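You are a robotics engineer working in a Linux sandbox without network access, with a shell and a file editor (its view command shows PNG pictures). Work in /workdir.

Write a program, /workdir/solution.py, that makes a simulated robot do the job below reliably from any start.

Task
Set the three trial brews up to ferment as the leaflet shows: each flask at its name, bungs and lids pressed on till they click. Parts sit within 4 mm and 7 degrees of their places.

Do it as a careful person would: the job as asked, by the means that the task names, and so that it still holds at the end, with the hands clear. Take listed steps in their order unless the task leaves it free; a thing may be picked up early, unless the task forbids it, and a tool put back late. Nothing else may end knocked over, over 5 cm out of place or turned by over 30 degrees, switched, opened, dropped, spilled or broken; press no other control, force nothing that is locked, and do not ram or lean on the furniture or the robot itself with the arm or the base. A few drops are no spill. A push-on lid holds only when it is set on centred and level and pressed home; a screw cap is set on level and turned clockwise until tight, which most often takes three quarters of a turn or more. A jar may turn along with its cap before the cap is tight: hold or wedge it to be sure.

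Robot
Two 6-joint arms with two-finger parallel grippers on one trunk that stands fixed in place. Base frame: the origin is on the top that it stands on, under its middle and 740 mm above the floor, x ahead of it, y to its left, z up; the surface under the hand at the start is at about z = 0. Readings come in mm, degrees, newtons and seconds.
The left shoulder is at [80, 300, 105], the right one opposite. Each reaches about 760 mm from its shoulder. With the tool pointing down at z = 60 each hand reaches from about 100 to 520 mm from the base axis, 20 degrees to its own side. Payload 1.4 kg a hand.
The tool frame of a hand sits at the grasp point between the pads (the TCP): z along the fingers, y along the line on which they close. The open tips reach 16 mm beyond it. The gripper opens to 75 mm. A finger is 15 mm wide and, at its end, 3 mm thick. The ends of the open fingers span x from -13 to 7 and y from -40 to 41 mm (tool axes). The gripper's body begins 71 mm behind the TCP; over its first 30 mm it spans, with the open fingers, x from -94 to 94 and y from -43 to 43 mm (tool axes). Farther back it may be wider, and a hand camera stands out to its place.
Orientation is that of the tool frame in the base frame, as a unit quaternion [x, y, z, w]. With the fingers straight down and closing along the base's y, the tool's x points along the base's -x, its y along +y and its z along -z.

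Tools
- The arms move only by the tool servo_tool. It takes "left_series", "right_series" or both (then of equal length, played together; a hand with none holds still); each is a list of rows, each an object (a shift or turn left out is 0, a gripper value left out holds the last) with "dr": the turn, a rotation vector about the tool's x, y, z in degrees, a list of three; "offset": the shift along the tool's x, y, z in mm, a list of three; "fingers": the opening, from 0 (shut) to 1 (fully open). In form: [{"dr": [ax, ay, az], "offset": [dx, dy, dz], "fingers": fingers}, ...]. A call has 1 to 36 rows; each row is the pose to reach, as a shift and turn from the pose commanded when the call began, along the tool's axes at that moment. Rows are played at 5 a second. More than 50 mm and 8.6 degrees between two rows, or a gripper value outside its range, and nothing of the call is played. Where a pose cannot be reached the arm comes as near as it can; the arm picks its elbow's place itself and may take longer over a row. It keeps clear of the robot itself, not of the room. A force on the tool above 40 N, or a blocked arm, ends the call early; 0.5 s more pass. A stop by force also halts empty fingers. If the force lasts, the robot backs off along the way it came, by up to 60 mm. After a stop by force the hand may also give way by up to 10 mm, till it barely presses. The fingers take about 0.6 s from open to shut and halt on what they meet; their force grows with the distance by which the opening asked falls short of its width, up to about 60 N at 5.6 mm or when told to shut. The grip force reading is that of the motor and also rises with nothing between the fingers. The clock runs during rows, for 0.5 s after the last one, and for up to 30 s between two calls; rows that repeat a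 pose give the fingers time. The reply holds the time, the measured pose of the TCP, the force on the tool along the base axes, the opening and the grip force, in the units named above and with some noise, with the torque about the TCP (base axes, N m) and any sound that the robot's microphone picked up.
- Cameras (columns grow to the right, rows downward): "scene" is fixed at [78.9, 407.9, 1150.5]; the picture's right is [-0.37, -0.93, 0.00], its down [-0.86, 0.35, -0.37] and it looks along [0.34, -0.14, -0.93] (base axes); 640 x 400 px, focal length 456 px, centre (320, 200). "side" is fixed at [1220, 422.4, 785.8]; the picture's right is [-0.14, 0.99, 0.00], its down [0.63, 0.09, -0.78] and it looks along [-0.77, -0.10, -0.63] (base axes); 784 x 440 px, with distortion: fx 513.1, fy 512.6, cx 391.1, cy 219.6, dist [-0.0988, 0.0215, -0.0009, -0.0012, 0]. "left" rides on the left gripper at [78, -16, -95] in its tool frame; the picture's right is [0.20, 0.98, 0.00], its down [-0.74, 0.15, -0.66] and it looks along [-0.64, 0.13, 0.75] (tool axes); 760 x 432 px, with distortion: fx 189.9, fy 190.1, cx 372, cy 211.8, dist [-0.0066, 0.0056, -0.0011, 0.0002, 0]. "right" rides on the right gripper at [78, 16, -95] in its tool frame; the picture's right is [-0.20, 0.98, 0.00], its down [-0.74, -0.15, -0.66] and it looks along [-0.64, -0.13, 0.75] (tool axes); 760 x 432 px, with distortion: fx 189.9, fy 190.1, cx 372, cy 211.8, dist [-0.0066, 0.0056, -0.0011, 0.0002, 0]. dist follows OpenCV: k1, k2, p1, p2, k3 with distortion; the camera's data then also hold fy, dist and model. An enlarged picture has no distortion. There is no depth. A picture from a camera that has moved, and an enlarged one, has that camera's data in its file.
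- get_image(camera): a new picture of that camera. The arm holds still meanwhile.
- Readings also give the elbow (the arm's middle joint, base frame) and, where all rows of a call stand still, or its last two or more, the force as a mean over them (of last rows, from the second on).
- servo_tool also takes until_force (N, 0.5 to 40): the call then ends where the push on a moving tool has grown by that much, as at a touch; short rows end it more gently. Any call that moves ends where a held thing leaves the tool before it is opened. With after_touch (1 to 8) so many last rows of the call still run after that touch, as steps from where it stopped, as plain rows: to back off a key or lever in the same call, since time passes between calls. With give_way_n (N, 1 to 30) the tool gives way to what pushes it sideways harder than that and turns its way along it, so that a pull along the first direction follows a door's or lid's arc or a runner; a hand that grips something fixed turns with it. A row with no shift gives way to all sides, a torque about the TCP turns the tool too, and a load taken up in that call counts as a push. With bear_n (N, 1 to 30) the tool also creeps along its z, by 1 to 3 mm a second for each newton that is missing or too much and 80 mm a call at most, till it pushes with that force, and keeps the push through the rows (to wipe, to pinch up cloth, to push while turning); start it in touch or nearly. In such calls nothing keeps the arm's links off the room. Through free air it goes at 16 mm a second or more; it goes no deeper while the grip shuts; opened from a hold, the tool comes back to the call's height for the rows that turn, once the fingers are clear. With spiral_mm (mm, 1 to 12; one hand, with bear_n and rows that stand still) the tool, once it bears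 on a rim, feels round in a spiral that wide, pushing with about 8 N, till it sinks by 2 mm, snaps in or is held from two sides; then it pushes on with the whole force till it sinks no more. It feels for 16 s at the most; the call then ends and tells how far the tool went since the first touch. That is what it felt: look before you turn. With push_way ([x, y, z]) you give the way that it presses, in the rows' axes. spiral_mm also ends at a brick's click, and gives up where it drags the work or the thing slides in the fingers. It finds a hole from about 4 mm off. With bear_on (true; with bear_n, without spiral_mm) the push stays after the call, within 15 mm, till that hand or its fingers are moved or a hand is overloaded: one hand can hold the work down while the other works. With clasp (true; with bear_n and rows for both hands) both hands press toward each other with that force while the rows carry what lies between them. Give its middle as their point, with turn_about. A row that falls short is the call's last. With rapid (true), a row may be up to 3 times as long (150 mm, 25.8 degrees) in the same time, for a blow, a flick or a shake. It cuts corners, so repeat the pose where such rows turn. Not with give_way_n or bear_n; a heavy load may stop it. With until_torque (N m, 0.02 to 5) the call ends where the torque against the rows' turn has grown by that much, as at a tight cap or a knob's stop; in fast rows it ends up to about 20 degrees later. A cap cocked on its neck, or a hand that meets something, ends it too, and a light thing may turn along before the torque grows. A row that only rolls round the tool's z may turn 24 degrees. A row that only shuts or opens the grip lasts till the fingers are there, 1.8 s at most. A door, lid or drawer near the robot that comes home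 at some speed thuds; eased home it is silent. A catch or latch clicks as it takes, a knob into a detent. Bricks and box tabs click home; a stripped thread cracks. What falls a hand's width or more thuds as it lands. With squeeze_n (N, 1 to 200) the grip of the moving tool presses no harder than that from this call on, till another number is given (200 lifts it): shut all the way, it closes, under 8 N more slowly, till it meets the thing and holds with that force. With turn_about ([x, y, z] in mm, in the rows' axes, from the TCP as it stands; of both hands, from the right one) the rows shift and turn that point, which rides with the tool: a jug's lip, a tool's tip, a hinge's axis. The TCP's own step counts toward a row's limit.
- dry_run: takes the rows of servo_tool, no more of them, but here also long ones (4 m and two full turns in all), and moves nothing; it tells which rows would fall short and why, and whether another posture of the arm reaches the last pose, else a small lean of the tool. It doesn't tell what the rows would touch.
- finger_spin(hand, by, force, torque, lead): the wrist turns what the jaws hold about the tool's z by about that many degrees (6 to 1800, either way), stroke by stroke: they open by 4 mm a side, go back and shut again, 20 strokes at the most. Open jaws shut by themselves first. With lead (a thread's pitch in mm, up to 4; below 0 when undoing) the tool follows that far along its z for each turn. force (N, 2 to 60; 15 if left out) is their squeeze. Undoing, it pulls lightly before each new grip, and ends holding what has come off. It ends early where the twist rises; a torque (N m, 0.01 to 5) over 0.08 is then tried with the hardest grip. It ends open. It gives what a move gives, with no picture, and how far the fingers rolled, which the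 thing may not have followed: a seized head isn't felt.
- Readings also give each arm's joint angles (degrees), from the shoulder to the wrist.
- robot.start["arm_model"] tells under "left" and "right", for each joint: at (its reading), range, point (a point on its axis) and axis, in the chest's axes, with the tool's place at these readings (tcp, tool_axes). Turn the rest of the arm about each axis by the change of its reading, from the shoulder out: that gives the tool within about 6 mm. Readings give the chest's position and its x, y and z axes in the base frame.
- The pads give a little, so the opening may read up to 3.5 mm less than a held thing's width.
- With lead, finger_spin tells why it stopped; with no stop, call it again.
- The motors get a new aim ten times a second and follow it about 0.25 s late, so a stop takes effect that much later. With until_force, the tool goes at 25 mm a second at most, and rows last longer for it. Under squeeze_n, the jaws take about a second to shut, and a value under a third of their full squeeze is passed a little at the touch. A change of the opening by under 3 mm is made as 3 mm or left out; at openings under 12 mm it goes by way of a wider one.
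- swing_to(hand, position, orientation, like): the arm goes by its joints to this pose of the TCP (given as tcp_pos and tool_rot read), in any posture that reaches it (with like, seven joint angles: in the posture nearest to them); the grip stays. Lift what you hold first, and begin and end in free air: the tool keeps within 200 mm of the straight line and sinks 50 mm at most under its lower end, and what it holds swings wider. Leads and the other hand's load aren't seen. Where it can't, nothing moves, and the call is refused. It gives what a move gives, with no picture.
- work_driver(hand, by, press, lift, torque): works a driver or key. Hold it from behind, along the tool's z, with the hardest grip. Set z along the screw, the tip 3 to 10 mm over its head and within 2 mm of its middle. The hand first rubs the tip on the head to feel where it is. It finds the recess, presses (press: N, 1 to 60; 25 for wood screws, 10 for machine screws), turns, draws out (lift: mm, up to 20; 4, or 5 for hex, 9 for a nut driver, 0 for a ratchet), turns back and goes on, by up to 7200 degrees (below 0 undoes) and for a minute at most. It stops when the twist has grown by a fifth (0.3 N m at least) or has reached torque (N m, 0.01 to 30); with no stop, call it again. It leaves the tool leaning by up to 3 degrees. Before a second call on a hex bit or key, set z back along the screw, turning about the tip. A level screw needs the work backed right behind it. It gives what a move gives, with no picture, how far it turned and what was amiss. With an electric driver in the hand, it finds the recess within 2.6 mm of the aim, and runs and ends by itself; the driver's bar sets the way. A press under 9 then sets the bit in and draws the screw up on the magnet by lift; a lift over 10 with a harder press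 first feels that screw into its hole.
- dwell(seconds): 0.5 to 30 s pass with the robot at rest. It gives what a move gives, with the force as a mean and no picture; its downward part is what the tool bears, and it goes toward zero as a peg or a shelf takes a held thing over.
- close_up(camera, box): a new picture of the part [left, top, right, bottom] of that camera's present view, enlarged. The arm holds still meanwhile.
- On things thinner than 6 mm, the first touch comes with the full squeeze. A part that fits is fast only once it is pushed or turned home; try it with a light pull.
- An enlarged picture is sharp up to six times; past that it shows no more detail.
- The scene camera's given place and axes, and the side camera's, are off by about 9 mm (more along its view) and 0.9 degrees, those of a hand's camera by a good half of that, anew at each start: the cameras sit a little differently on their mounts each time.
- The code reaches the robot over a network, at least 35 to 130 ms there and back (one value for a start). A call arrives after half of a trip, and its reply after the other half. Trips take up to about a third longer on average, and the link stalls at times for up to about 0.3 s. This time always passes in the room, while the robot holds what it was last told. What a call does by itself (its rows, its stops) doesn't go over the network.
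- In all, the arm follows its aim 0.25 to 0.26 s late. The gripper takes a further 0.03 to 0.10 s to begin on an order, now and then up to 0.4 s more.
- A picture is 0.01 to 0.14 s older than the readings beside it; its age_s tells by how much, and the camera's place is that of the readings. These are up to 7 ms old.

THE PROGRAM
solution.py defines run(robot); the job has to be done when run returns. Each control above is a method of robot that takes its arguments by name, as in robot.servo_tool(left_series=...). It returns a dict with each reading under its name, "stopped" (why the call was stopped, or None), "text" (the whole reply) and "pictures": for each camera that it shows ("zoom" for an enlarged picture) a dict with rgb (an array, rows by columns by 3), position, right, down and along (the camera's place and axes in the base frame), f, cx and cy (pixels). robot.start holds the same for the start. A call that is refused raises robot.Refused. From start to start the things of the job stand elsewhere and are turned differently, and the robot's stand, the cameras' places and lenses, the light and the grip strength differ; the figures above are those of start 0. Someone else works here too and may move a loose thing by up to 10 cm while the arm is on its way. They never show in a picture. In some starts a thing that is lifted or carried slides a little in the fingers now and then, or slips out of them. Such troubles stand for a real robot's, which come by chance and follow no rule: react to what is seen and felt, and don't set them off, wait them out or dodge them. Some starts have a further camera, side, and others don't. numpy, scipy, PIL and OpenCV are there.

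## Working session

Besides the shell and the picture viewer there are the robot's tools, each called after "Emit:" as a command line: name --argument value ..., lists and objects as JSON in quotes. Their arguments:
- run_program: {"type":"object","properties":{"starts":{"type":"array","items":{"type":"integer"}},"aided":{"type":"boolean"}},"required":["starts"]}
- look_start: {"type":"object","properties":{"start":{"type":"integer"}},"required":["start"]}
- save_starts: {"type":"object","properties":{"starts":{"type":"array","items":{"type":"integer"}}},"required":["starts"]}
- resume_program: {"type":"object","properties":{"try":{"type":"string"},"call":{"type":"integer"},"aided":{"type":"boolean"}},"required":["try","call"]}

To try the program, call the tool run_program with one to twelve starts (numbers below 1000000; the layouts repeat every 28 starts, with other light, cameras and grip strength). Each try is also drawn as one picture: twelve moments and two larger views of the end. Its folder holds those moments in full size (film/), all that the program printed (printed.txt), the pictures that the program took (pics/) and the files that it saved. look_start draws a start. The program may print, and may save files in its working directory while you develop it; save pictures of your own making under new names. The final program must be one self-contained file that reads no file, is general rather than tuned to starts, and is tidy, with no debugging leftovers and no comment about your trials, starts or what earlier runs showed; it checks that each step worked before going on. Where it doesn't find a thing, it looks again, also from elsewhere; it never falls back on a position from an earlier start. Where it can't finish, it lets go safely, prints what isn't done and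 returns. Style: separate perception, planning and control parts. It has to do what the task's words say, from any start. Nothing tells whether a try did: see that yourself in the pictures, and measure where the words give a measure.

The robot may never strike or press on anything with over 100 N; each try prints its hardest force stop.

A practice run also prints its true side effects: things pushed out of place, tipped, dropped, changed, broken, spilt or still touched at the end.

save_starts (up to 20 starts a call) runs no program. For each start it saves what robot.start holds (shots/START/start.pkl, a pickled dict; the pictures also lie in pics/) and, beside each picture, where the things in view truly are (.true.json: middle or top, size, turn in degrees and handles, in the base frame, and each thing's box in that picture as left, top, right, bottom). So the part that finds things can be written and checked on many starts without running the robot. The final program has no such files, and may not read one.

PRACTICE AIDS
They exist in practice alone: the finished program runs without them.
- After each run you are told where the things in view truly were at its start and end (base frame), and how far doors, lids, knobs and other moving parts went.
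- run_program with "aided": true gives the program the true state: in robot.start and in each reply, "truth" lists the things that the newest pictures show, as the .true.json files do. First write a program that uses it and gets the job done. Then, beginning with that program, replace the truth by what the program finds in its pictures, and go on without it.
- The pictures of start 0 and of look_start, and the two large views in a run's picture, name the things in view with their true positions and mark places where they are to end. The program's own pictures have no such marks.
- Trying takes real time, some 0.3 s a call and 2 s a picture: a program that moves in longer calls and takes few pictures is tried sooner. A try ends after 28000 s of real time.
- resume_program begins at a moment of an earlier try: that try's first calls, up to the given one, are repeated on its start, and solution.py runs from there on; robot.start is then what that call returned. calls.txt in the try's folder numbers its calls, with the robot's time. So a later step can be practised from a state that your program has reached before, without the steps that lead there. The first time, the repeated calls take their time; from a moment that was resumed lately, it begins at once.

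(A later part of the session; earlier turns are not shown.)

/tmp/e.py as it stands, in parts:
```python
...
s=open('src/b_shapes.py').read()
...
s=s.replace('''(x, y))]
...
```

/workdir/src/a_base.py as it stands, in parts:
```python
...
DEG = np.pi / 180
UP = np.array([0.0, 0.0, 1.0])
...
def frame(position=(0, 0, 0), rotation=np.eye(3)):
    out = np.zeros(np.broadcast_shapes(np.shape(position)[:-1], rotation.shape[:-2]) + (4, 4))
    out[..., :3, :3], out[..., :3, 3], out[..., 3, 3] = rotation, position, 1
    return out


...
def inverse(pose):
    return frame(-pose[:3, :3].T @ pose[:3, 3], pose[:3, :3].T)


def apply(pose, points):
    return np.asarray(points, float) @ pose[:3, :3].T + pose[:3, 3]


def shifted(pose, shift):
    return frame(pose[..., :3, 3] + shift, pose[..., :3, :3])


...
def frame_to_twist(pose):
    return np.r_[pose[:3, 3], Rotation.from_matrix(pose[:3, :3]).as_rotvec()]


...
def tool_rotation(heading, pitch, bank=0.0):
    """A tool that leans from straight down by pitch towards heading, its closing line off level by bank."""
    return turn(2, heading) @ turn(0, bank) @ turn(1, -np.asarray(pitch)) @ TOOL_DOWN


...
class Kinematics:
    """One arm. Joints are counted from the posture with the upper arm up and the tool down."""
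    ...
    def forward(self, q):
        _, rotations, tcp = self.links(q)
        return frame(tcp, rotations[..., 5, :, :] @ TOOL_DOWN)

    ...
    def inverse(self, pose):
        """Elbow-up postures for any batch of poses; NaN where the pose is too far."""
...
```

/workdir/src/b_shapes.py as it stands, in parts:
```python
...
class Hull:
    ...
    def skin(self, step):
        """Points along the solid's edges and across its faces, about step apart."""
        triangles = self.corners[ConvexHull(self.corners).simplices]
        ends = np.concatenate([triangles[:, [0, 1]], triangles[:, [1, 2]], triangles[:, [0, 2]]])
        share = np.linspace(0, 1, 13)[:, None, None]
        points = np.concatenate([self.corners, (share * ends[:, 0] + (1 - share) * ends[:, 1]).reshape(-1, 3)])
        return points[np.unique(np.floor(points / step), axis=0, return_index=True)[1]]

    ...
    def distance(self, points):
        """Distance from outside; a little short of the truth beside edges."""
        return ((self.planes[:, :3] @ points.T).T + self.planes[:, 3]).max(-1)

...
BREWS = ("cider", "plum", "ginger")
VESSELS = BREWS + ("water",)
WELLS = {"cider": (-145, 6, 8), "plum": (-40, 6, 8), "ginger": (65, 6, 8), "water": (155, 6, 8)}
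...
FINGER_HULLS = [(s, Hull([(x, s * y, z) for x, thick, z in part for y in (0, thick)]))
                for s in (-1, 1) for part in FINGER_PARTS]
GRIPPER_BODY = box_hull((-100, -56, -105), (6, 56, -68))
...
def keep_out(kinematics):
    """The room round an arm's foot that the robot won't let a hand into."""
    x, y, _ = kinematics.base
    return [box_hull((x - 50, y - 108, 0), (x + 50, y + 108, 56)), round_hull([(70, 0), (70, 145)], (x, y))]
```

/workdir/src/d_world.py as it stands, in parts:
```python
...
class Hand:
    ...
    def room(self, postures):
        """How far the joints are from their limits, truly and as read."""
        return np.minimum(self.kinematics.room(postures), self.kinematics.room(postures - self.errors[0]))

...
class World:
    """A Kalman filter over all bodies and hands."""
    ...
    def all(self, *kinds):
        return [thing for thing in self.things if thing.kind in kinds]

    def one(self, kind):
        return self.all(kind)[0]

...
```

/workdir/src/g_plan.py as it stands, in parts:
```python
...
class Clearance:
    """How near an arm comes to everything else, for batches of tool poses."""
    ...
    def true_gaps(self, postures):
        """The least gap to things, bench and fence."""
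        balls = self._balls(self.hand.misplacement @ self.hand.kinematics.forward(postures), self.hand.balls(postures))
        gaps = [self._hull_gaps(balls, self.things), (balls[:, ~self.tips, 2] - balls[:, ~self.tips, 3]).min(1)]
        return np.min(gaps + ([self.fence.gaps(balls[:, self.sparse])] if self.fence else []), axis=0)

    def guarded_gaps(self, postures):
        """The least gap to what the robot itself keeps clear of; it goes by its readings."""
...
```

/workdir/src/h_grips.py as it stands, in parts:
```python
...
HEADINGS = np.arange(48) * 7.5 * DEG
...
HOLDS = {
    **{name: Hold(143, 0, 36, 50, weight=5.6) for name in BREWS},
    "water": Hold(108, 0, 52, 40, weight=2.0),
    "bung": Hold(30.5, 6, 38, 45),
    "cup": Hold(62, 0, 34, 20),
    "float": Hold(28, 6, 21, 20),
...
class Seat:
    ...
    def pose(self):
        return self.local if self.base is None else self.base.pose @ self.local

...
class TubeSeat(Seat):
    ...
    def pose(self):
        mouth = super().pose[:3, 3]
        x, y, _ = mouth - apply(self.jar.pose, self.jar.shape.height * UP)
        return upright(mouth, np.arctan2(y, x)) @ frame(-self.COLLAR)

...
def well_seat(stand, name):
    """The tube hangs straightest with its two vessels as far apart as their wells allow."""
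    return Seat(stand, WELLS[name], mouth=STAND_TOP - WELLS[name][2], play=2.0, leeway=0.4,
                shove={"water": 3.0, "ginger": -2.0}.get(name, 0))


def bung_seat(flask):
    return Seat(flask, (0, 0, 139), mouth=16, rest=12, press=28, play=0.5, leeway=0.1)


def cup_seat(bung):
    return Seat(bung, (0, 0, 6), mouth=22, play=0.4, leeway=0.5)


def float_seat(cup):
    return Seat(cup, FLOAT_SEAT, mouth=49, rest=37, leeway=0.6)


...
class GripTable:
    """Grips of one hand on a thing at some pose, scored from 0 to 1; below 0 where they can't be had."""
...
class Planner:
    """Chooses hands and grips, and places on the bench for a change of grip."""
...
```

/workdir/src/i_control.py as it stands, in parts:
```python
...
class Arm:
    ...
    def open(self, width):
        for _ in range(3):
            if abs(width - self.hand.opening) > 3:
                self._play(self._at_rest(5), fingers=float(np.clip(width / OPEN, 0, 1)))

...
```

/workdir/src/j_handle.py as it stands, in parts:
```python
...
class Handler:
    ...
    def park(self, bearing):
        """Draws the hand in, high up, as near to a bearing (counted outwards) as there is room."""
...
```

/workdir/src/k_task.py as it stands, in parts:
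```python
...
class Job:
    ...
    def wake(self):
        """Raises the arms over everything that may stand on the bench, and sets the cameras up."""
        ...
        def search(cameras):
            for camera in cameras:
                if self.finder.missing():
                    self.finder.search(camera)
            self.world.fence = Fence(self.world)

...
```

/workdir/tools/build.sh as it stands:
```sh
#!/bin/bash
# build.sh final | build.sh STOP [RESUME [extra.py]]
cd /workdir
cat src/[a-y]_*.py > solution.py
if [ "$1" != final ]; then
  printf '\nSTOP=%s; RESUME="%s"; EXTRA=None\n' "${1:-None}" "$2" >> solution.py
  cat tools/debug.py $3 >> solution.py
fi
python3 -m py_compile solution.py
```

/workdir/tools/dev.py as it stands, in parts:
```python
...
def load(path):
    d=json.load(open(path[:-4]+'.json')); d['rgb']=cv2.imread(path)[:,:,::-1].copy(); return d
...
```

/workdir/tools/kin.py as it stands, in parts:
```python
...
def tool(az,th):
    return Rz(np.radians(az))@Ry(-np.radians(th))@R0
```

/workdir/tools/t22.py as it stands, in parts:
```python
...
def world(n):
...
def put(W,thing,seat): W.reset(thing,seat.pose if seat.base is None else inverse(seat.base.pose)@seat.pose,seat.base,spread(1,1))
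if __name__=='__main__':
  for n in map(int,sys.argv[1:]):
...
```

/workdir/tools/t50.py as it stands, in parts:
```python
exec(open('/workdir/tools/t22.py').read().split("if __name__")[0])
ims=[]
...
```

View /tmp/m.png

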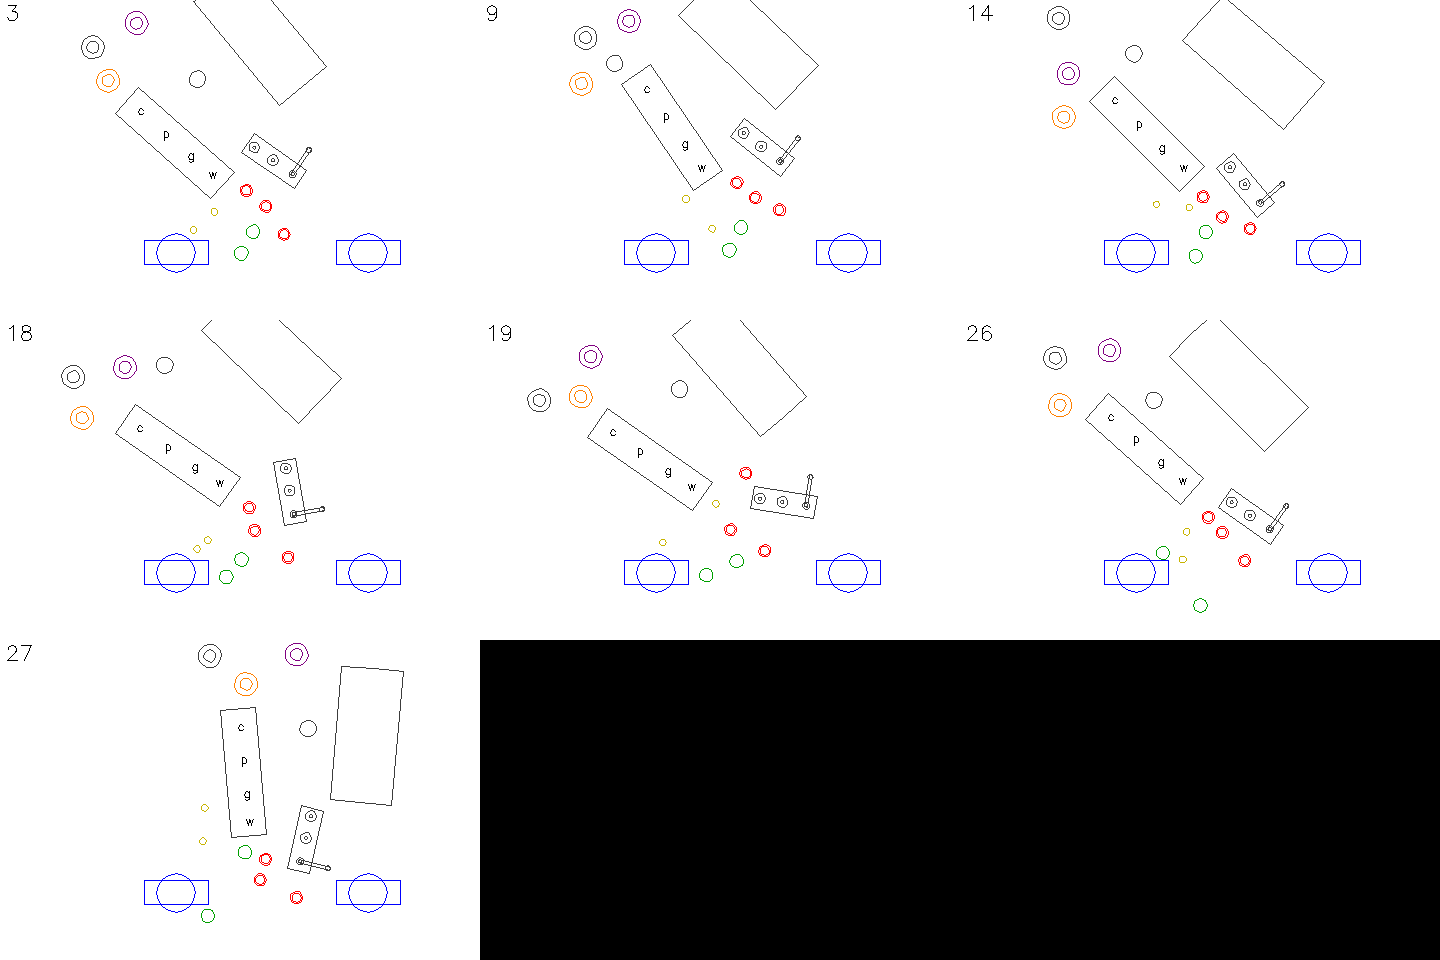

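```bash
cd /workdir && cat > tools/t51.py <<'EOF'
exec(open('/workdir/tools/t22.py').read().split("if __name__")[0])
def setup(n,kind):
    W=world(n); st=W.one('stand')
    if kind in VESSELS: return W
    for v in VESSELS: put(W,W.one(v),well_seat(st,v))
    for b,v in zip(W.all('bung'),BREWS): put(W,b,bung_seat(W.one(v)))
    for c,b in zip(W.all('cup'),W.all('bung')): put(W,c,cup_seat(b))
    if kind=='lid':
        for f,c in zip(W.all('float'),W.all('cup')): put(W,f,float_seat(c))
    return W
for n,kind in ((3,'float'),(18,'float'),(19,'float'),(27,'float'),(9,'lid'),(26,'lid'),(27,'lid')):
    W=setup(n,kind); P=Planner(W); hold=HOLDS[kind]
    for th in W.all(kind):
        if th.pose[0,3]>260: continue
        out=f'L{n} {kind} {th.pose[:2,3].round()}'
        for hand in W.hands.values():
            for bank in (0,15,-15,30,-30):
                pit=np.arange(-50,101,5)
                R=tool_rotation(HEADINGS,pit[:,None]*DEG,bank*DEG); tools=frame(hold.height*UP-hold.depth*R[...,2],R)
                T=GripTable(W,hand,th,tools,th.pose,30); s=T.score
                if s.max()>=0:
                    i,j=np.unravel_index(s.argmax(),s.shape); out+=f' | {hand.side[0]} b{bank} {s.max():.2f} p{pit[i]} h{np.degrees(HEADINGS[j]):.0f} [{pit[s.max(1)>=0].min()},{pit[s.max(1)>=0].max()}]'
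        print(out)
EOF
python3 tools/t51.py
```

```text
L3 float [188. 180.] | l b0 0.84 p-30 h30 [-45,50] | l b15 0.80 p20 h135 [-40,50] | l b-15 0.81 p-10 h38 [-40,55] | l b30 0.82 p15 h135 [-30,50] | l b-30 0.63 p-20 h188 [-30,-5] | r b0 0.89 p40 h202 [-10,50] | r b15 0.89 p35 h188 [-40,55] | r b-15 0.75 p25 h308 [-20,50] | r b30 0.89 p25 h172 [-30,55] | r b-30 0.83 p5 h308 [-30,50]
L3 float [131. 245.]
L18 float [134. 234.]
L18 float [162. 200.] | l b0 0.66 p-10 h150 [-45,40] | l b15 0.87 p-15 h128 [-35,45] | l b-15 0.80 p-10 h82 [-40,55] | l b30 0.87 p-10 h120 [-30,40] | l b-30 0.53 p35 h75 [-30,55] | r b0 0.87 p40 h270 [-25,50] | r b15 0.84 p35 h278 [-40,55] | r b-15 0.68 p40 h315 [5,50] | r b30 0.80 p0 h142 [-30,55] | r b-30 0.72 p40 h308 [-5,50]
L19 float [155. 279.] | l b0 0.20 p-30 h135 [-35,-30] | l b15 0.34 p-5 h128 [-15,0] | l b30 0.50 p5 h120 [-5,10] | l b-30 0.32 p0 h60 [-5,10] | r b30 0.22 p10 h135 [10,10]
L27 float [221. 216.] | l b0 0.88 p-20 h142 [-45,50] | l b15 0.83 p15 h135 [-40,50] | l b-15 0.89 p-20 h150 [-40,55] | l b30 0.75 p-20 h248 [-30,50] | l b-30 0.89 p-25 h165 [-30,55] | r b15 0.27 p55 h202 [50,55] | r b-15 0.26 p50 h188 [45,50] | r b30 0.29 p50 h188 [40,55] | r b-30 0.20 p0 h285 [0,0]
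L9 lid [139.  34.] | l b0 0.97 p35 h53 [-35,45] | l b15 0.88 p20 h45 [-30,45] | l b-15 0.94 p30 h53 [-30,50] | l b30 0.73 p-15 h180 [-25,40] | l b-30 0.91 p20 h60 [-25,50] | r b0 0.99 p35 h195 [-35,45] | r b15 0.94 p30 h195 [-30,50] | r b-15 0.93 p30 h218 [-30,45] | r b30 0.91 p20 h188 [-25,50] | r b-30 0.76 p20 h292 [-25,40]
L9 lid [68. 71.] | l b0 0.81 p35 h352 [-35,45] | l b15 0.82 p30 h345 [-30,45] | l b-15 0.76 p-15 h135 [-30,50] | l b30 0.75 p20 h315 [-25,40] | l b-30 0.83 p5 h128 [-25,45] | r b0 0.69 p5 h135 [-35,45] | r b15 0.84 p5 h225 [-30,50] | r b-15 0.53 p20 h150 [-30,45] | r b30 0.73 p10 h232 [-20,50] | r b-30 0.19 p-25 h98 [-25,-25]
L26 lid [122. 216.]
L26 lid [-42.  99.] | l b0 0.91 p35 h15 [-35,45] | l b15 0.89 p30 h7 [-30,45] | l b-15 0.92 p30 h30 [-30,50] | l b30 0.91 p-15 h322 [-25,40] | l b-30 0.86 p30 h30 [-25,50] | r b0 0.34 p-5 h150 [-10,45] | r b15 0.52 p25 h262 [15,30] | r b30 0.16 p40 h255 [40,45]
L27 lid [187.  85.] | l b0 0.86 p35 h150 [-30,45] | l b15 0.81 p35 h150 [-30,45] | l b-15 0.85 p30 h165 [-30,50] | l b30 0.87 p20 h45 [-25,40] | l b-30 0.83 p15 h195 [-25,50] | r b0 0.80 p35 h188 [-35,45] | r b15 0.79 p30 h172 [-30,50] | r b-15 0.77 p5 h322 [-30,45] | r b30 0.68 p30 h150 [-25,50] | r b-30 0.82 p0 h322 [-25,40]
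L27 lid [-12. 200.] | l b0 0.25 p-25 h322 [-35,-25] | l b-15 0.57 p0 h330 [-30,15] | l b-30 0.51 p-15 h330 [-25,-5] | r b-15 0.34 p15 h352 [10,15] | r b-30 0.20 p10 h0 [10,15]
```

```bash
cd /workdir && grep -l dry_run tools/*.py; for f in $(grep -l dry_run tools/*.py | tail -2); do echo "# $f"; cut -c1-260 $f; done; grep -rh -o "out of reach.\{0,260\}" runs/0[0-2]*/printed.txt runs/0[0-3]*/log.txt 2>/dev/null | sed 's/[0-9]\+/N/g' | sort | uniq -c | sort -rn | head -5
```

```text
tools/x42.py
tools/x43.py
tools/x44.py
# tools/x43.py
def dry(arm, poses):
    base = inverse(arm.kinematics.forward(arm.hand.command))
    rows = [{"offset": t[:3].tolist(), "dr": np.degrees(t[3:]).tolist()} for t in (frame_to_twist(base @ p) for p in poses)]
    return SPY.r.dry_run(**{arm.side + '_series': rows})
def EXTRA(job):
    rng = np.random.default_rng(1); out = []
    for side in ('left', 'right'):
      arm = job.handlers[job.world.hands[side]].arm; k = arm.kinematics; n = 0
      while n < (330 if side == 'left' else 90):
        if rng.random() < .5:
            b, r = rng.uniform(-110, 20) * DEG * k.sign, rng.uniform(140, 290); xy = k.base[:2] + r * np.array([np.cos(b), np.sin(b)])
        else:
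            b, r = rng.uniform(-60, 110) * DEG * k.sign, rng.uniform(60, 170); xy = r * np.array([np.cos(b), np.sin(b)])
        h = np.arctan2(*(xy - k.base[:2])[::-1]) + rng.uniform(-50, 50) * DEG; p = rng.uniform(15, 65) * DEG
        Z = np.arange(260, 10, -10.); P = np.array([frame((*xy, z), tool_rotation(h, p)) for z in Z])
        ok = k.room(k.inverse(P)) > 1 * DEG
        if not ok[-1] or ok.sum() < 12: continue
        P = P[np.flatnonzero(~ok).max() + 1:] if not ok.all() else P
        first = frame((*(k.base[:2] + 300 * unit(xy - k.base[:2]) * (1, 1) + (100, 0)), 200), tool_rotation(h, 45 * DEG))
        try: t = dry(arm, [first, *P])['text']
        except SPY.Refused as e: t = 'refused ' + str(e)
        out.append((side, P, t)); n += 1
    pickle.dump(out, open('dry.pkl', 'wb'))
# tools/x44.py
def dry(arm, poses):
    base = inverse(arm.kinematics.forward(arm.hand.command))
    rows = [{"offset": t[:3].tolist(), "dr": np.degrees(t[3:]).tolist()} for t in (frame_to_twist(base @ p) for p in poses)]
    return SPY.r.dry_run(**{arm.side + '_series': rows})
def EXTRA(job):
    rng = np.random.default_rng(1); out = []
    for side in ('left',):
      arm = job.handlers[job.world.hands[side]].arm; k = arm.kinematics; n = 0; print(np.degrees(job.world.hands['right'].read))
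      while n < 260:
        xy = np.array([rng.uniform(0, 220), rng.uniform(-300, -90)])
        h = np.arctan2(*(xy - k.base[:2])[::-1]) + rng.uniform(-65, 65) * DEG; p = rng.uniform(25, 85) * DEG
        Z = np.arange(260, 10, -10.); P = np.array([frame((*xy, z), tool_rotation(h, p)) for z in Z])
        ok = k.room(k.inverse(P)) > 1 * DEG
        if not ok[-1] or ok.sum() < 12: continue
        P = P[np.flatnonzero(~ok).max() + 1:] if not ok.all() else P
        first = frame((*(k.base[:2] + 300 * unit(xy - k.base[:2]) * (1, 1) + (100, 0)), 200), tool_rotation(h, 45 * DEG))
        try: t = dry(arm, [first, *P])['text']
        except SPY.Refused as e: t = 'refused ' + str(e)
        out.append((side, P, t)); n += 1
    pickle.dump(out, open('dry.pkl', 'wb'))
      5 out of reach, approached as far as the arm can: row N (row N: the arm would meet the robot's body; short by N.N mm and N.N degrees)"]
```

```bash
cd /workdir && cat > tools/x50.py <<'EOF'
def dry(arm, poses):
    base = inverse(arm.kinematics.forward(arm.hand.command))
    rows = [{"offset": t[:3].tolist(), "dr": np.degrees(t[3:]).tolist()} for t in (frame_to_twist(base @ p) for p in poses)]
    return SPY.r.dry_run(**{arm.side + '_series': rows})
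def work(job):
    job.wake(); rng = np.random.default_rng(1); out = []; W = job.world
    for side in ('left', 'right'):
      H = job.handlers[W.hands[side]]; O = job.handlers[W.hands['right' if side == 'left' else 'left']]
      O.park(90 * DEG); H.park(-20 * DEG); H.arm.open(47)
      arm = H.arm; k = arm.kinematics; n = 0; hand = H.hand
      hand.errors[:] = 0; hand.foot.local = frame(k.base)
      C = Clearance(W, hand, 47, alone=True); C.tips[:] = False
      while n < 300:
        xy = np.array([(131, 245), (134, 234), (122, 216), (155, 279), (60, 175), (-12, 200), (150, 300)][rng.integers(7)]) + rng.uniform(-6, 6, 2)
        h, p, b = rng.uniform(0, 360) * DEG, rng.uniform(-50, 60) * DEG, rng.choice([0, 1]) * rng.uniform(-35, 35) * DEG
        Z = np.arange(70, 20, -8.); P = np.array([frame((*xy, z + 4), tool_rotation(h, p, b)) for z in [160, 120, *Z]])
        Q = k.inverse(P)
        if not (k.room(Q[1:]) > 2 * DEG).all(): continue
        tg, gg = C.true_gaps(Q[2:]), C.guarded_gaps(Q[2:])
        if tg.min() < 3 or gg.min() > 10: continue
        first = frame((260, 100, 220), tool_rotation(h, p, b))
        try: t = dry(arm, [first, *P])['text']
        except SPY.Refused as e: t = 'refused ' + str(e)
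        out.append((side, P, t, tg, gg, W.hands['right' if side == 'left' else 'left'].read.copy())); n += 1
    pickle.dump(out, open('dry.pkl', 'wb')); raise SystemExit
Job.work = work; Job.leave = lambda s: None
EOF
tools/build.sh None "" tools/x50.py
```

```text
(no output)
```

Emit:
run_program --starts '[3]' --aided true

```text
start 3: the program ran to its end; ended at 122 s after 623 calls; force stops 0; side effects: none; picture: runs/049_start3/film.png
truly, at the start (base frame, mm): flask stand middle [403.0, 304.0, 12.0], turned -132.0 degrees; cider flask middle [598.0, 512.0, 78.0], turned -131.0 degrees; plum wine flask middle [778.0, 423.0, 78.0], turned -121.0 degrees; ginger beer flask middle [702.0, 560.0, 78.0], turned -157.0 degrees; catch jar middle [603.0, 233.0, 58.0], turned -141.0 degrees; airlock cup middle [389.0, 55.0, 52.0], turned -125.0 degrees; airlock float middle [188.0, 180.0, 15.0], turned -149.0 degrees; airlock cup middle [349.0, -3.0, 52.0], turned -125.0 degrees; airlock float middle [131.0, 245.0, 15.0], turned -123.0 degrees; blow-off tube middle [345.0, -91.0, 88.0], turned 145.0 degrees; bored bung middle [255.0, 80.0, 14.0], turned -149.0 degrees; bored bung middle [205.0, 19.0, 14.0], turned -136.0 degrees; bored bung middle [118.0, -38.0, 14.0], turned -137.0 degrees; airlock lid middle [58.0, 96.0, 6.0], turned -126.0 degrees; airlock lid middle [126.0, 59.0, 6.0], turned -144.0 degrees; airlock holder middle [346.0, -7.0, 35.0], turned -125.0 degrees
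truly, at the end (base frame, mm): flask stand middle [403.0, 304.0, 12.0], turned -132.0 degrees; cider flask middle [598.0, 512.0, 78.0], turned -131.0 degrees; plum wine flask middle [778.0, 423.0, 78.0], turned -121.0 degrees; ginger beer flask middle [702.0, 560.0, 78.0], turned -157.0 degrees; catch jar middle [603.0, 233.0, 58.0], turned -141.0 degrees; airlock cup middle [389.0, 55.0, 52.0], turned -125.0 degrees; airlock float middle [188.0, 180.0, 15.0], turned -149.0 degrees; airlock cup middle [349.0, -3.0, 52.0], turned -125.0 degrees; airlock float middle [131.0, 245.0, 15.0], turned -123.0 degrees; blow-off tube middle [345.0, -91.0, 88.0], turned 145.0 degrees; bored bung middle [255.0, 80.0, 14.0], turned -149.0 degrees; bored bung middle [205.0, 19.0, 14.0], turned -136.0 degrees; bored bung middle [118.0, -38.0, 14.0], turned -137.0 degrees; airlock lid middle [58.0, 96.0, 6.0], turned -126.0 degrees; airlock lid middle [126.0, 59.0, 6.0], turned -144.0 degrees; airlock holder middle [346.0, -7.0, 35.0], turned -125.0 degrees
CI -140,0,-8 PL -299,193,-8 GI -455,45,-8 WA -236,190,-8 TUBE 224,215,-54/t1
placed 0 calls 23 sim 78 real 192 wait 30 []
```

```bash
cd /workdir && cat > tools/t52.py <<'EOF'
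exec(open('/workdir/tools/dev.py').read())
D=pickle.load(open('runs/049_start3/dry.pkl','rb'))
from collections import Counter
print(D[0][2][:500]); print(D[5][2][:500])
for side in ('left','right'):
    rows=[]
    for s,P,t,tg,gg,o in D:
        if s!=side: continue
        bad=[int(x) for x in re.findall(r'row (\d+): the arm would meet',t)]
        other=[int(x) for x in re.findall(r'row (\d+):',t)]
        rows.append((gg.min(), any(b>=4 for b in bad), any(b>=4 for b in other), len(other)>0))
    R=np.array(rows)
    for lo in range(-60,10,10):
        m=(R[:,0]>=lo)&(R[:,0]<lo+10); print(side,lo,m.sum(),R[m,1:].sum(0))
EOF
python3 tools/t52.py
```

```text
left hand would fall short: row 1, 2, 5, 6, 7, 8, 9, 10 (row 1: joint 4 at its end (1 is at the shoulder); short by 95.0 mm and 38.0 degrees; no clear posture reaches the last pose from here; it does with the tool turned by [6.0, 29.0, 3.0] degrees about the base axes)
left hand would fall short: row 1, 2, 3, 4, 5, 6, 7, 8, 9, 10 (row 1: joint 4 at its end (1 is at the shoulder); short by 91.0 mm and 96.0 degrees; another posture of the arm reaches the last pose)
left -60 0 [0. 0. 0.]
left -50 0 [0. 0. 0.]
left -40 0 [0. 0. 0.]
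left -30 1 [0. 0. 1.]
left -20 57 [ 1.  1. 57.]
left -10 207 [ 12.  12. 205.]
left 0 35 [ 0.  0. 35.]
right -60 0 [0. 0. 0.]
right -50 0 [0. 0. 0.]
right -40 0 [0. 0. 0.]
right -30 9 [0. 0. 9.]
right -20 141 [  4.   4. 141.]
right -10 149 [  5.   5. 146.]
right 0 1 [0. 0. 1.]
```

```bash
cd /workdir && cat > tools/t52.py <<'EOF'
exec(open('/workdir/tools/dev.py').read())
D=pickle.load(open('runs/049_start3/dry.pkl','rb'))
S=np.array([(131, 245), (134, 234), (122, 216), (155, 279), (60, 175), (-12, 200), (150, 300)])
from collections import Counter
print(Counter(re.sub(r'[-\d.]+(, )?','',t.split(';',2)[-1])[:90] for s,P,t,*_ in D).most_common(6))
for side in ('left','right'):
    rows=[]
    for s,P,t,tg,gg,o in D:
        if s!=side: continue
        m=re.search(r'fall short: row ([\d, ]+)',t); bad=[int(x) for x in re.findall(r'\d+',m[1])] if m else []
        ok=10 not in bad; alt='another posture' in t
        rows.append((gg[-1], ok, alt, np.linalg.norm(S-P[-1,:2,3],axis=1).argmin()))
    R=np.array(rows)
    for lo in range(-25,10,5):
        m=(R[:,0]>=lo)&(R[:,0]<lo+5); print(side,lo,m.sum(),R[m,1:3].sum(0))
    print([(tuple(map(int,S[k])),int((R[:,3]==k).sum()),int(R[R[:,3]==k,1:3].sum())) for k in range(7)])
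EOF
python3 tools/t52.py
```

```text
[(' no clear posture reaches the last pose from here)', 274), (' no clear posture reaches the last pose from here; it does with the tool turned by [] degr', 197), (' another posture of the arm reaches the last pose)', 124), ('every row is in reach', 5)]
left -25 1 [0. 0.]
left -20 20 [0. 0.]
left -15 37 [0. 0.]
left -10 112 [5. 7.]
left -5 95 [33. 47.]
left 0 25 [11. 25.]
left 5 10 [10. 10.]
[((131, 245), 1, 0), ((134, 234), 6, 12), ((122, 216), 10, 16), ((155, 279), 2, 2), ((60, 175), 100, 2), ((-12, 200), 181, 116), ((150, 300), 0, 0)]
right -25 9 [0. 1.]
right -20 34 [0. 0.]
right -15 103 [5. 6.]
right -10 114 [ 7. 14.]
right -5 39 [13. 13.]
right 0 1 [0. 1.]
right 5 0 [0. 0.]
[((131, 245), 20, 9), ((134, 234), 50, 17), ((122, 216), 60, 26), ((155, 279), 3, 4), ((60, 175), 107, 4), ((-12, 200), 60, 0), ((150, 300), 0, 0)]
```

```bash
cd /workdir && ls runs/*/dry.pkl; cat > tools/t53.py <<'EOF'
exec(open('/workdir/tools/dev.py').read())
D=pickle.load(open('runs/049_start3/dry.pkl','rb'))
W=World(); rows=[]
for s,P,t,tg,gg,o in D:
    m=re.search(r'fall short: row ([\d, ]+)',t); bad=[int(x) for x in re.findall(r'\d+',m[1])] if m else []
    ok=10 not in bad or 'another posture' in t
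    hand=W.hands[s]; C=Clearance(W,hand,47,alone=True); pts=apply(P[-1],C.tool[:,:3]); r=C.tool[:,3]
    box,cyl=keep_out(W.hands['left'].kinematics)
    gb=box.distance(pts)-r; gc=cyl.distance(pts)-r
    rows.append((s=='left',ok,gg[-1],gb.min(),gc.min(),*(pts[gb.argmin()]-(60,300,0)),*C.tool[gb.argmin(),:3],*(pts[gc.argmin()]-(60,300,0)),*C.tool[gc.argmin(),:3]))
R=np.array(rows); np.set_printoptions(precision=0)
front=R[:,5]>35
for name,m in (('front ok',front&(R[:,1]==1)),('front bad',front&(R[:,1]==0))):
    print(name,m.sum()); X=R[m]; X=X[np.argsort(X[:,2])]
    print(X[:12] if 'ok' in name else X[-16:])
EOF
python3 tools/t53.py
```

```text
runs/040_start0/dry.pkl
runs/042_start0/dry.pkl
runs/049_start3/dry.pkl
front ok 49
[[   0.    1.  -25.  -11.   -2.   39.  -65.   13.    7.  -26.   16.   50.  -40.  161.   86.   18. -105.]
 [   0.    1.  -11.  -11.    9.   38.  -97.   14.   -6.   24.   16.   58.  -53.   26.   -6.  -26.   16.]
 [   0.    1.  -11.  -11.   16.   38.  -97.   18.    7.  -24.   16.   75.  -73.  162.   86.   18. -105.]
 [   0.    1.  -11.  -11.   -3.   39.  -97.   16.    7.  -26.   16.   59.  -58.  160.   86.   18. -105.]
 [   0.    1.  -10.  -10.    8.   39.  -98.   17.    7.  -26.   16.   70.  -66.  161.   86.   18. -105.]
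 [   0.    1.  -10.  -10.    3.   36.  -98.   18.   -6.   24.   16.   61.  -39.  139. -100.  -38.  -62.]
 [   0.    1.  -10.  -10.    3.   40.  -95.   14.   -6.   24.   16.   53.  -49.   28.   -6.  -26.   16.]
 [   0.    1.  -10.  -10.   -1.   40.  -69.   18.    7.  -26.   16.   76.  -41.  162.   86.   18. -105.]
 [   0.    1.   -9.   -9.   15.   36.  -99.   15.   -6.   24.   16.   62.  -58.   26.   -6.  -26.   16.]
 [   0.    1.   -9.   -9.    0.   41.  -67.   18.    7.  -26.   16.   78.  -40.  162.   86.   18. -105.]
 [   0.    1.   -9.   -9.    1.   41.  -66.   20.    7.  -26.   16.   84.  -28.  159.   86.   18. -105.]
 [   0.    1.   -9.   -1.   -6.   49.  -64.   31.  -15.   26.    7.   41.  -48.  131.  -94.   24.  -58.]]
front bad 84
[[   0.    0.   -6.   -6.    2.   44.  -85.   48.   -7.   35.  -26.   34.  -61.  147. -100.   44.  -68.]
 [   1.    0.   -6.   14.   -6.   64.  -19.   66.    7.   41.  -40.   63.   -3.   94.    6.   56.  -68.]
 [   0.    0.   -6.   -6.   -1.   44.  -59.   32.  -15.   26.    7.   45.  -51.  134.  -94.   24.  -58.]
 [   0.    0.   -5.   -3.   -2.   47.  -74.   30.  -15.   26.    7.   37.  -55.  131.  -94.   24.  -58.]
 [   0.    0.   -5.   -5.   -5.   43.  -99.   51.    7.   41.  -40.   43.  -48.  127.  -83.   40.  -54.]
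 [   0.    0.   -5.   -5.    3.   45.  -77.   31.  -15.   26.    7.   54.  -49.  144. -100.    0.  -68.]
 [   0.    0.   -5.   -1.   -3.   49.  -69.   30.  -15.   26.    7.   27.  -62.  142. -100.   44.  -68.]
 [   0.    0.   -5.   -5.    4.   45.  -63.   19.    7.   24.   16.   46.  -56.   33.   -8.   26.   14.]
 [   0.    0.   -4.   -4.    6.   46.  -86.   45.    7.   24.  -31.   57.  -49.   20.    7.   24.   16.]
 [   0.    0.   -4.   -4.    9.   46.  -79.   47.  -26.   28.  -12.   30.  -74.  128.  -94.   24.  -58.]
 [   0.    0.   -4.   -4.    2.   46.  -68.   32.  -15.   26.    7.   42.  -57.  133.  -94.   24.  -58.]
 [   0.    0.   -3.   -3.    7.   47.  -63.   33.  -15.   26.    7.   31.  -70.  146. -100.   44.  -68.]
 [   0.    0.   -2.   -2.    9.   48.  -95.   48.   -7.   35.  -26.   48.  -62.   24.   -8.   26.   14.]
 [   0.    0.   -2.   -2.   -2.   48.  -57.   16.    7.   24.   16.   49.  -47.   28.   -8.   26.   14.]
 [   0.    0.   -2.    1.   -2.   51.  -80.   52.    7.   24.  -31.   54.  -40.  136.  -65.   56.  -80.]
 [   0.    0.   -1.   -1.   -1.   49.  -79.   51.    7.   24.  -31.   48.  -49.  139.  -65.   56.  -80.]]
```

```bash
cd /workdir && cat > tools/t54.py <<'EOF'
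exec(open('/workdir/tools/dev.py').read())
from scipy.optimize import differential_evolution
D=pickle.load(open('runs/049_start3/dry.pkl','rb'))
W=World(); Y=[];PP=[];G=[]
for s,P,t,tg,gg,o in D:
    m=re.search(r'fall short: row ([\d, ]+)',t); bad=[int(x) for x in re.findall(r'\d+',m[1])] if m else []
    Y.append(10 not in bad or 'another posture' in t); PP.append(shifted(P[-1],(-60,-300,0))); G.append(gg[-1])
Y=np.array(Y);PP=np.array(PP);G=np.array(G); print(Y.mean(),'old errors',min(((G>k)!=Y).sum() for k in range(-10,3)))
F=np.concatenate([h.skin(5) for s,h in FINGER_HULLS]); sg=np.concatenate([np.full(len(h.skin(5)),s) for s,h in FINGER_HULLS])
F,sg=F[::2],sg[::2]; B=GRIPPER_BODY.skin(20)
def gaps(x):
    a,b,c,r,h,op,cut,mb,mc,xc=x
    f=F+np.c_[0*sg,sg*op/2,0*sg]; f[:,2]=np.minimum(f[:,2],cut); f[:,0]=np.maximum(f[:,0],xc)
    out=np.full(len(Y),99.)
    for pts,m in ((f,0),(B,mb),(np.array([(86,18,-105.)]),mc)):
        p=np.einsum('nij,mj->nmi',PP[:,:3,:3],pts)+PP[:,None,:3,3]
        d=np.abs(p)-(a,b,c); box=np.linalg.norm(d.clip(0),axis=-1)+d.max(-1).clip(None,0)
        d=np.stack([np.hypot(p[...,0],p[...,1])-r,p[...,2]-h],-1); cy=np.linalg.norm(d.clip(0),axis=-1)+d.max(-1).clip(None,0)
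        out=np.minimum(out,np.minimum(box,cy).min(1)-m)
    return out
def loss(x): g=gaps(x)*np.where(Y,1,-1); return np.log1p(np.exp(-g/1.5)).clip(0,4).sum()
x=np.array([46,106,54,66,145,47,10,0,10,-100.]); rng=np.random.default_rng(0); L=loss(x); t=time.time()
while time.time()-t<100:
    y=x+rng.standard_normal(10)*np.array([3,3,5,3,8,8,4,5,8,10])*(rng.random(10)<.3)*rng.choice([.3,1,2]); l=loss(y)
    if l<L: x,L=y,l
g=gaps(x); print(x.round(),L,((g>0)!=Y).sum(), np.sort(g[~Y])[-10:].round(), np.sort(g[Y])[:10].round())
EOF
python3 tools/t54.py
```

```text
0.22166666666666668 old errors 77
[ 42. 107.  55.  64.  86.  57.   0. -29.  28. -30.] 75.97576222779347 37 [0. 1. 1. 1. 1. 2. 2. 2. 3. 3.] [-4. -3. -3. -3. -2. -2. -2. -2. -2. -2.]
```

```bash
cd /workdir && cat > tools/t55.py <<'EOF'
exec(open('/workdir/tools/t51.py').read().split("for n,kind in")[0])
out=[]
for n in range(28):
    W=world(n); d=sorted(np.linalg.norm(W.one(v).pose[:2,3]-(60,300)) for v in VESSELS); out.append((n,int(d[-1]),int(np.linalg.norm(apply(W.one('stand').pose,WELLS['cider'])[:2]-(60,300)))))
print(sorted(out,key=lambda o:-o[1])[:8]); print(sorted(out,key=lambda o:-o[2])[:8])
k=Kinematics('left'); r=np.arange(300,820,2.)
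for name,z,depth in (('flask',143,0),('flask up',179,0),('lid',229+14.5+32,6),('float',188+28+73,6),('bung',147+30+40,6),('cup',153+62+46,0)):
    line=name
    for p in range(35,101,5):
        R=tool_rotation(0,p*DEG); P=frame(np.c_[60+r,300+0*r,z+0*r]-depth*R[:,2],R); ok=k.room(k.inverse(P))>2.5*DEG
        line+=f' {p}:{r[ok].max() if ok.any() else 0:.0f}'
    print(line)
EOF
python3 tools/t55.py
```

```text
[(27, 834, 559), (14, 771, 482), (17, 762, 502), (2, 749, 438), (4, 745, 480), (20, 743, 459), (10, 742, 506), (7, 740, 480)]
[(27, 834, 559), (9, 728, 515), (10, 742, 506), (17, 762, 502), (0, 666, 494), (26, 716, 494), (8, 686, 485), (16, 712, 484)]
flask 35:560 40:586 45:610 50:634 55:656 60:676 65:696 70:714 75:730 80:744 85:756 90:764 95:770 100:772
flask up 35:538 40:564 45:588 50:614 55:638 60:660 65:682 70:702 75:718 80:734 85:746 90:756 95:764 100:768
lid 35:446 40:476 45:508 50:540 55:570 60:600 65:626 70:652 75:676 80:696 85:714 90:730 95:742 100:750
float 35:426 40:460 45:494 50:526 55:556 60:588 65:616 70:642 75:666 80:688 85:706 90:722 95:736 100:746
bung 35:506 40:534 45:562 50:590 55:616 60:642 65:666 70:688 75:708 80:726 85:740 90:752 95:762 100:768
cup 35:464 40:494 45:524 50:552 55:580 60:608 65:634 70:658 75:680 80:698 85:716 90:730 95:740 100:750
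```

```bash
cd /workdir && cat > tools/t54.py <<'EOF'
exec(open('/workdir/tools/dev.py').read())
W=World(); Y=[];PP=[];SS=[];OP=[]
for s,P,t,tg,gg,o in pickle.load(open('runs/049_start3/dry.pkl','rb')):
    m=re.search(r'fall short: row ([\d, ]+)',t); bad=[int(x) for x in re.findall(r'\d+',m[1])] if m else []
    Y.append(10 not in bad or 'another posture' in t); PP.append(shifted(P[-1],(-60,-300,0))); SS.append(s); OP.append(47)
n0=len(Y)
for run in ('040','042'):
  for s,P,t in pickle.load(open(f'runs/{run}_start0/dry.pkl','rb')):
    m=re.search(r'row (\d+): the arm would meet',t); hand=W.hands[s]; C=Clearance(W,hand,47,alone=True); C.guarded=C.guarded[:2]
    k=int(m[1])-2 if m else len(P)
    if (not m and 'short' in t) or k<2: continue
    foot=(-60,-300*np.sign(P[-1,1,3]),0)
    Y.append(True); PP.append(shifted(P[k-1],foot)); SS.append(s)
    if m and run=='040' and C.guarded_gaps(hand.kinematics.inverse(P[k:k+1]))[0]>15: Y.append(False); PP.append(shifted(P[k],foot)); SS.append(s)
Y=np.array(Y);PP=np.array(PP);SS=np.array(SS); print(n0,len(Y),Y[n0:].mean())
T={s:Clearance(W,W.hands[s],47).tool for s in ('left','right')}; T0=T['left']
p=np.array([apply(P,T[s][:,:3]) for P,s in zip(PP,SS)]); rr=np.hypot(p[...,0],p[...,1]); ap=np.abs(p); cam=T0[:,3]>0
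def gaps(x):
    a,b,c,r,h,cut,xc,mc,zc=x
    m=((T0[:,2]<cut)&(T0[:,0]>xc)&(T0[:,2]>zc))|cam
    g=np.minimum((ap[:,m]-(a,b,c)).max(-1),np.maximum(rr[:,m]-r,p[:,m,2]-h))-T0[m,3]-mc*cam[m]
    return g.min(1)
def loss(x): g=gaps(x)*np.where(Y,1,-1); return np.log1p(np.exp(-g/1.5)).clip(0,5).sum()
def show(x): g=gaps(x); print(np.round(x),round(loss(x)),'false ok',(g[~Y]>0).sum(),np.sort(g[~Y])[-10:].round(),'false bad',(g[Y]<0).sum(), np.sort(g[Y])[:8].round())
show([50,108,56,70,145,99,-200,0,-200])
x=np.array([46,108,56,68,100,2,-35,5,-110.]); rng=np.random.default_rng(0); L=loss(x); t=time.time()
while time.time()-t<60:
    y=x+rng.standard_normal(9)*np.array([3,3,5,3,15,4,20,5,20])*(rng.random(9)<.3)*rng.choice([.3,1,2]); l=loss(y)
    if l<L: x,L=y,l
show(x)
for x in ([48,110,57,69,90,2,-35,0,-200],[48,110,57,69,145,2,-35,0,-200],[48,110,57,69,145,2,-35,0,-66],[48,110,57,69,120,2,-35,0,-66]): show(x)
EOF
python3 tools/t54.py
```

```text
600 1237 0.9246467817896389
[  50  108   56   70  145   99 -200    0 -200] 741 false ok 5 [-1. -1. -0. -0. -0.  1.  1.  2.  2.  2.] false bad 218 [-25. -24. -23. -23. -22. -21. -21. -21.]
[ 48. 114.  54.  68. 114.  -0. -26.  -6. -67.] 174 false ok 33 [3. 3. 3. 4. 5. 5. 5. 6. 6. 6.] false bad 37 [-6. -6. -5. -5. -5. -5. -4. -4.]
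[  48  110   57   69   90    2  -35    0 -200] 279 false ok 29 [ 3.  7.  8.  8.  8. 12. 15. 15. 17. 24.] false bad 69 [-12. -12.  -9.  -8.  -8.  -8.  -7.  -7.]
[  48  110   57   69  145    2  -35    0 -200] 546 false ok 15 [0. 0. 1. 1. 1. 1. 1. 1. 2. 3.] false bad 160 [-24. -24. -23. -22. -22. -21. -20. -20.]
[ 48 110  57  69 145   2 -35   0 -66] 490 false ok 22 [1. 1. 1. 2. 3. 7. 8. 8. 9. 9.] false bad 133 [-24. -23. -22. -22. -21. -20. -20. -18.]
[ 48 110  57  69 120   2 -35   0 -66] 309 false ok 22 [1. 1. 1. 2. 3. 7. 8. 8. 9. 9.] false bad 89 [-12. -12. -11. -10.  -9.  -9.  -9.  -8.]
```

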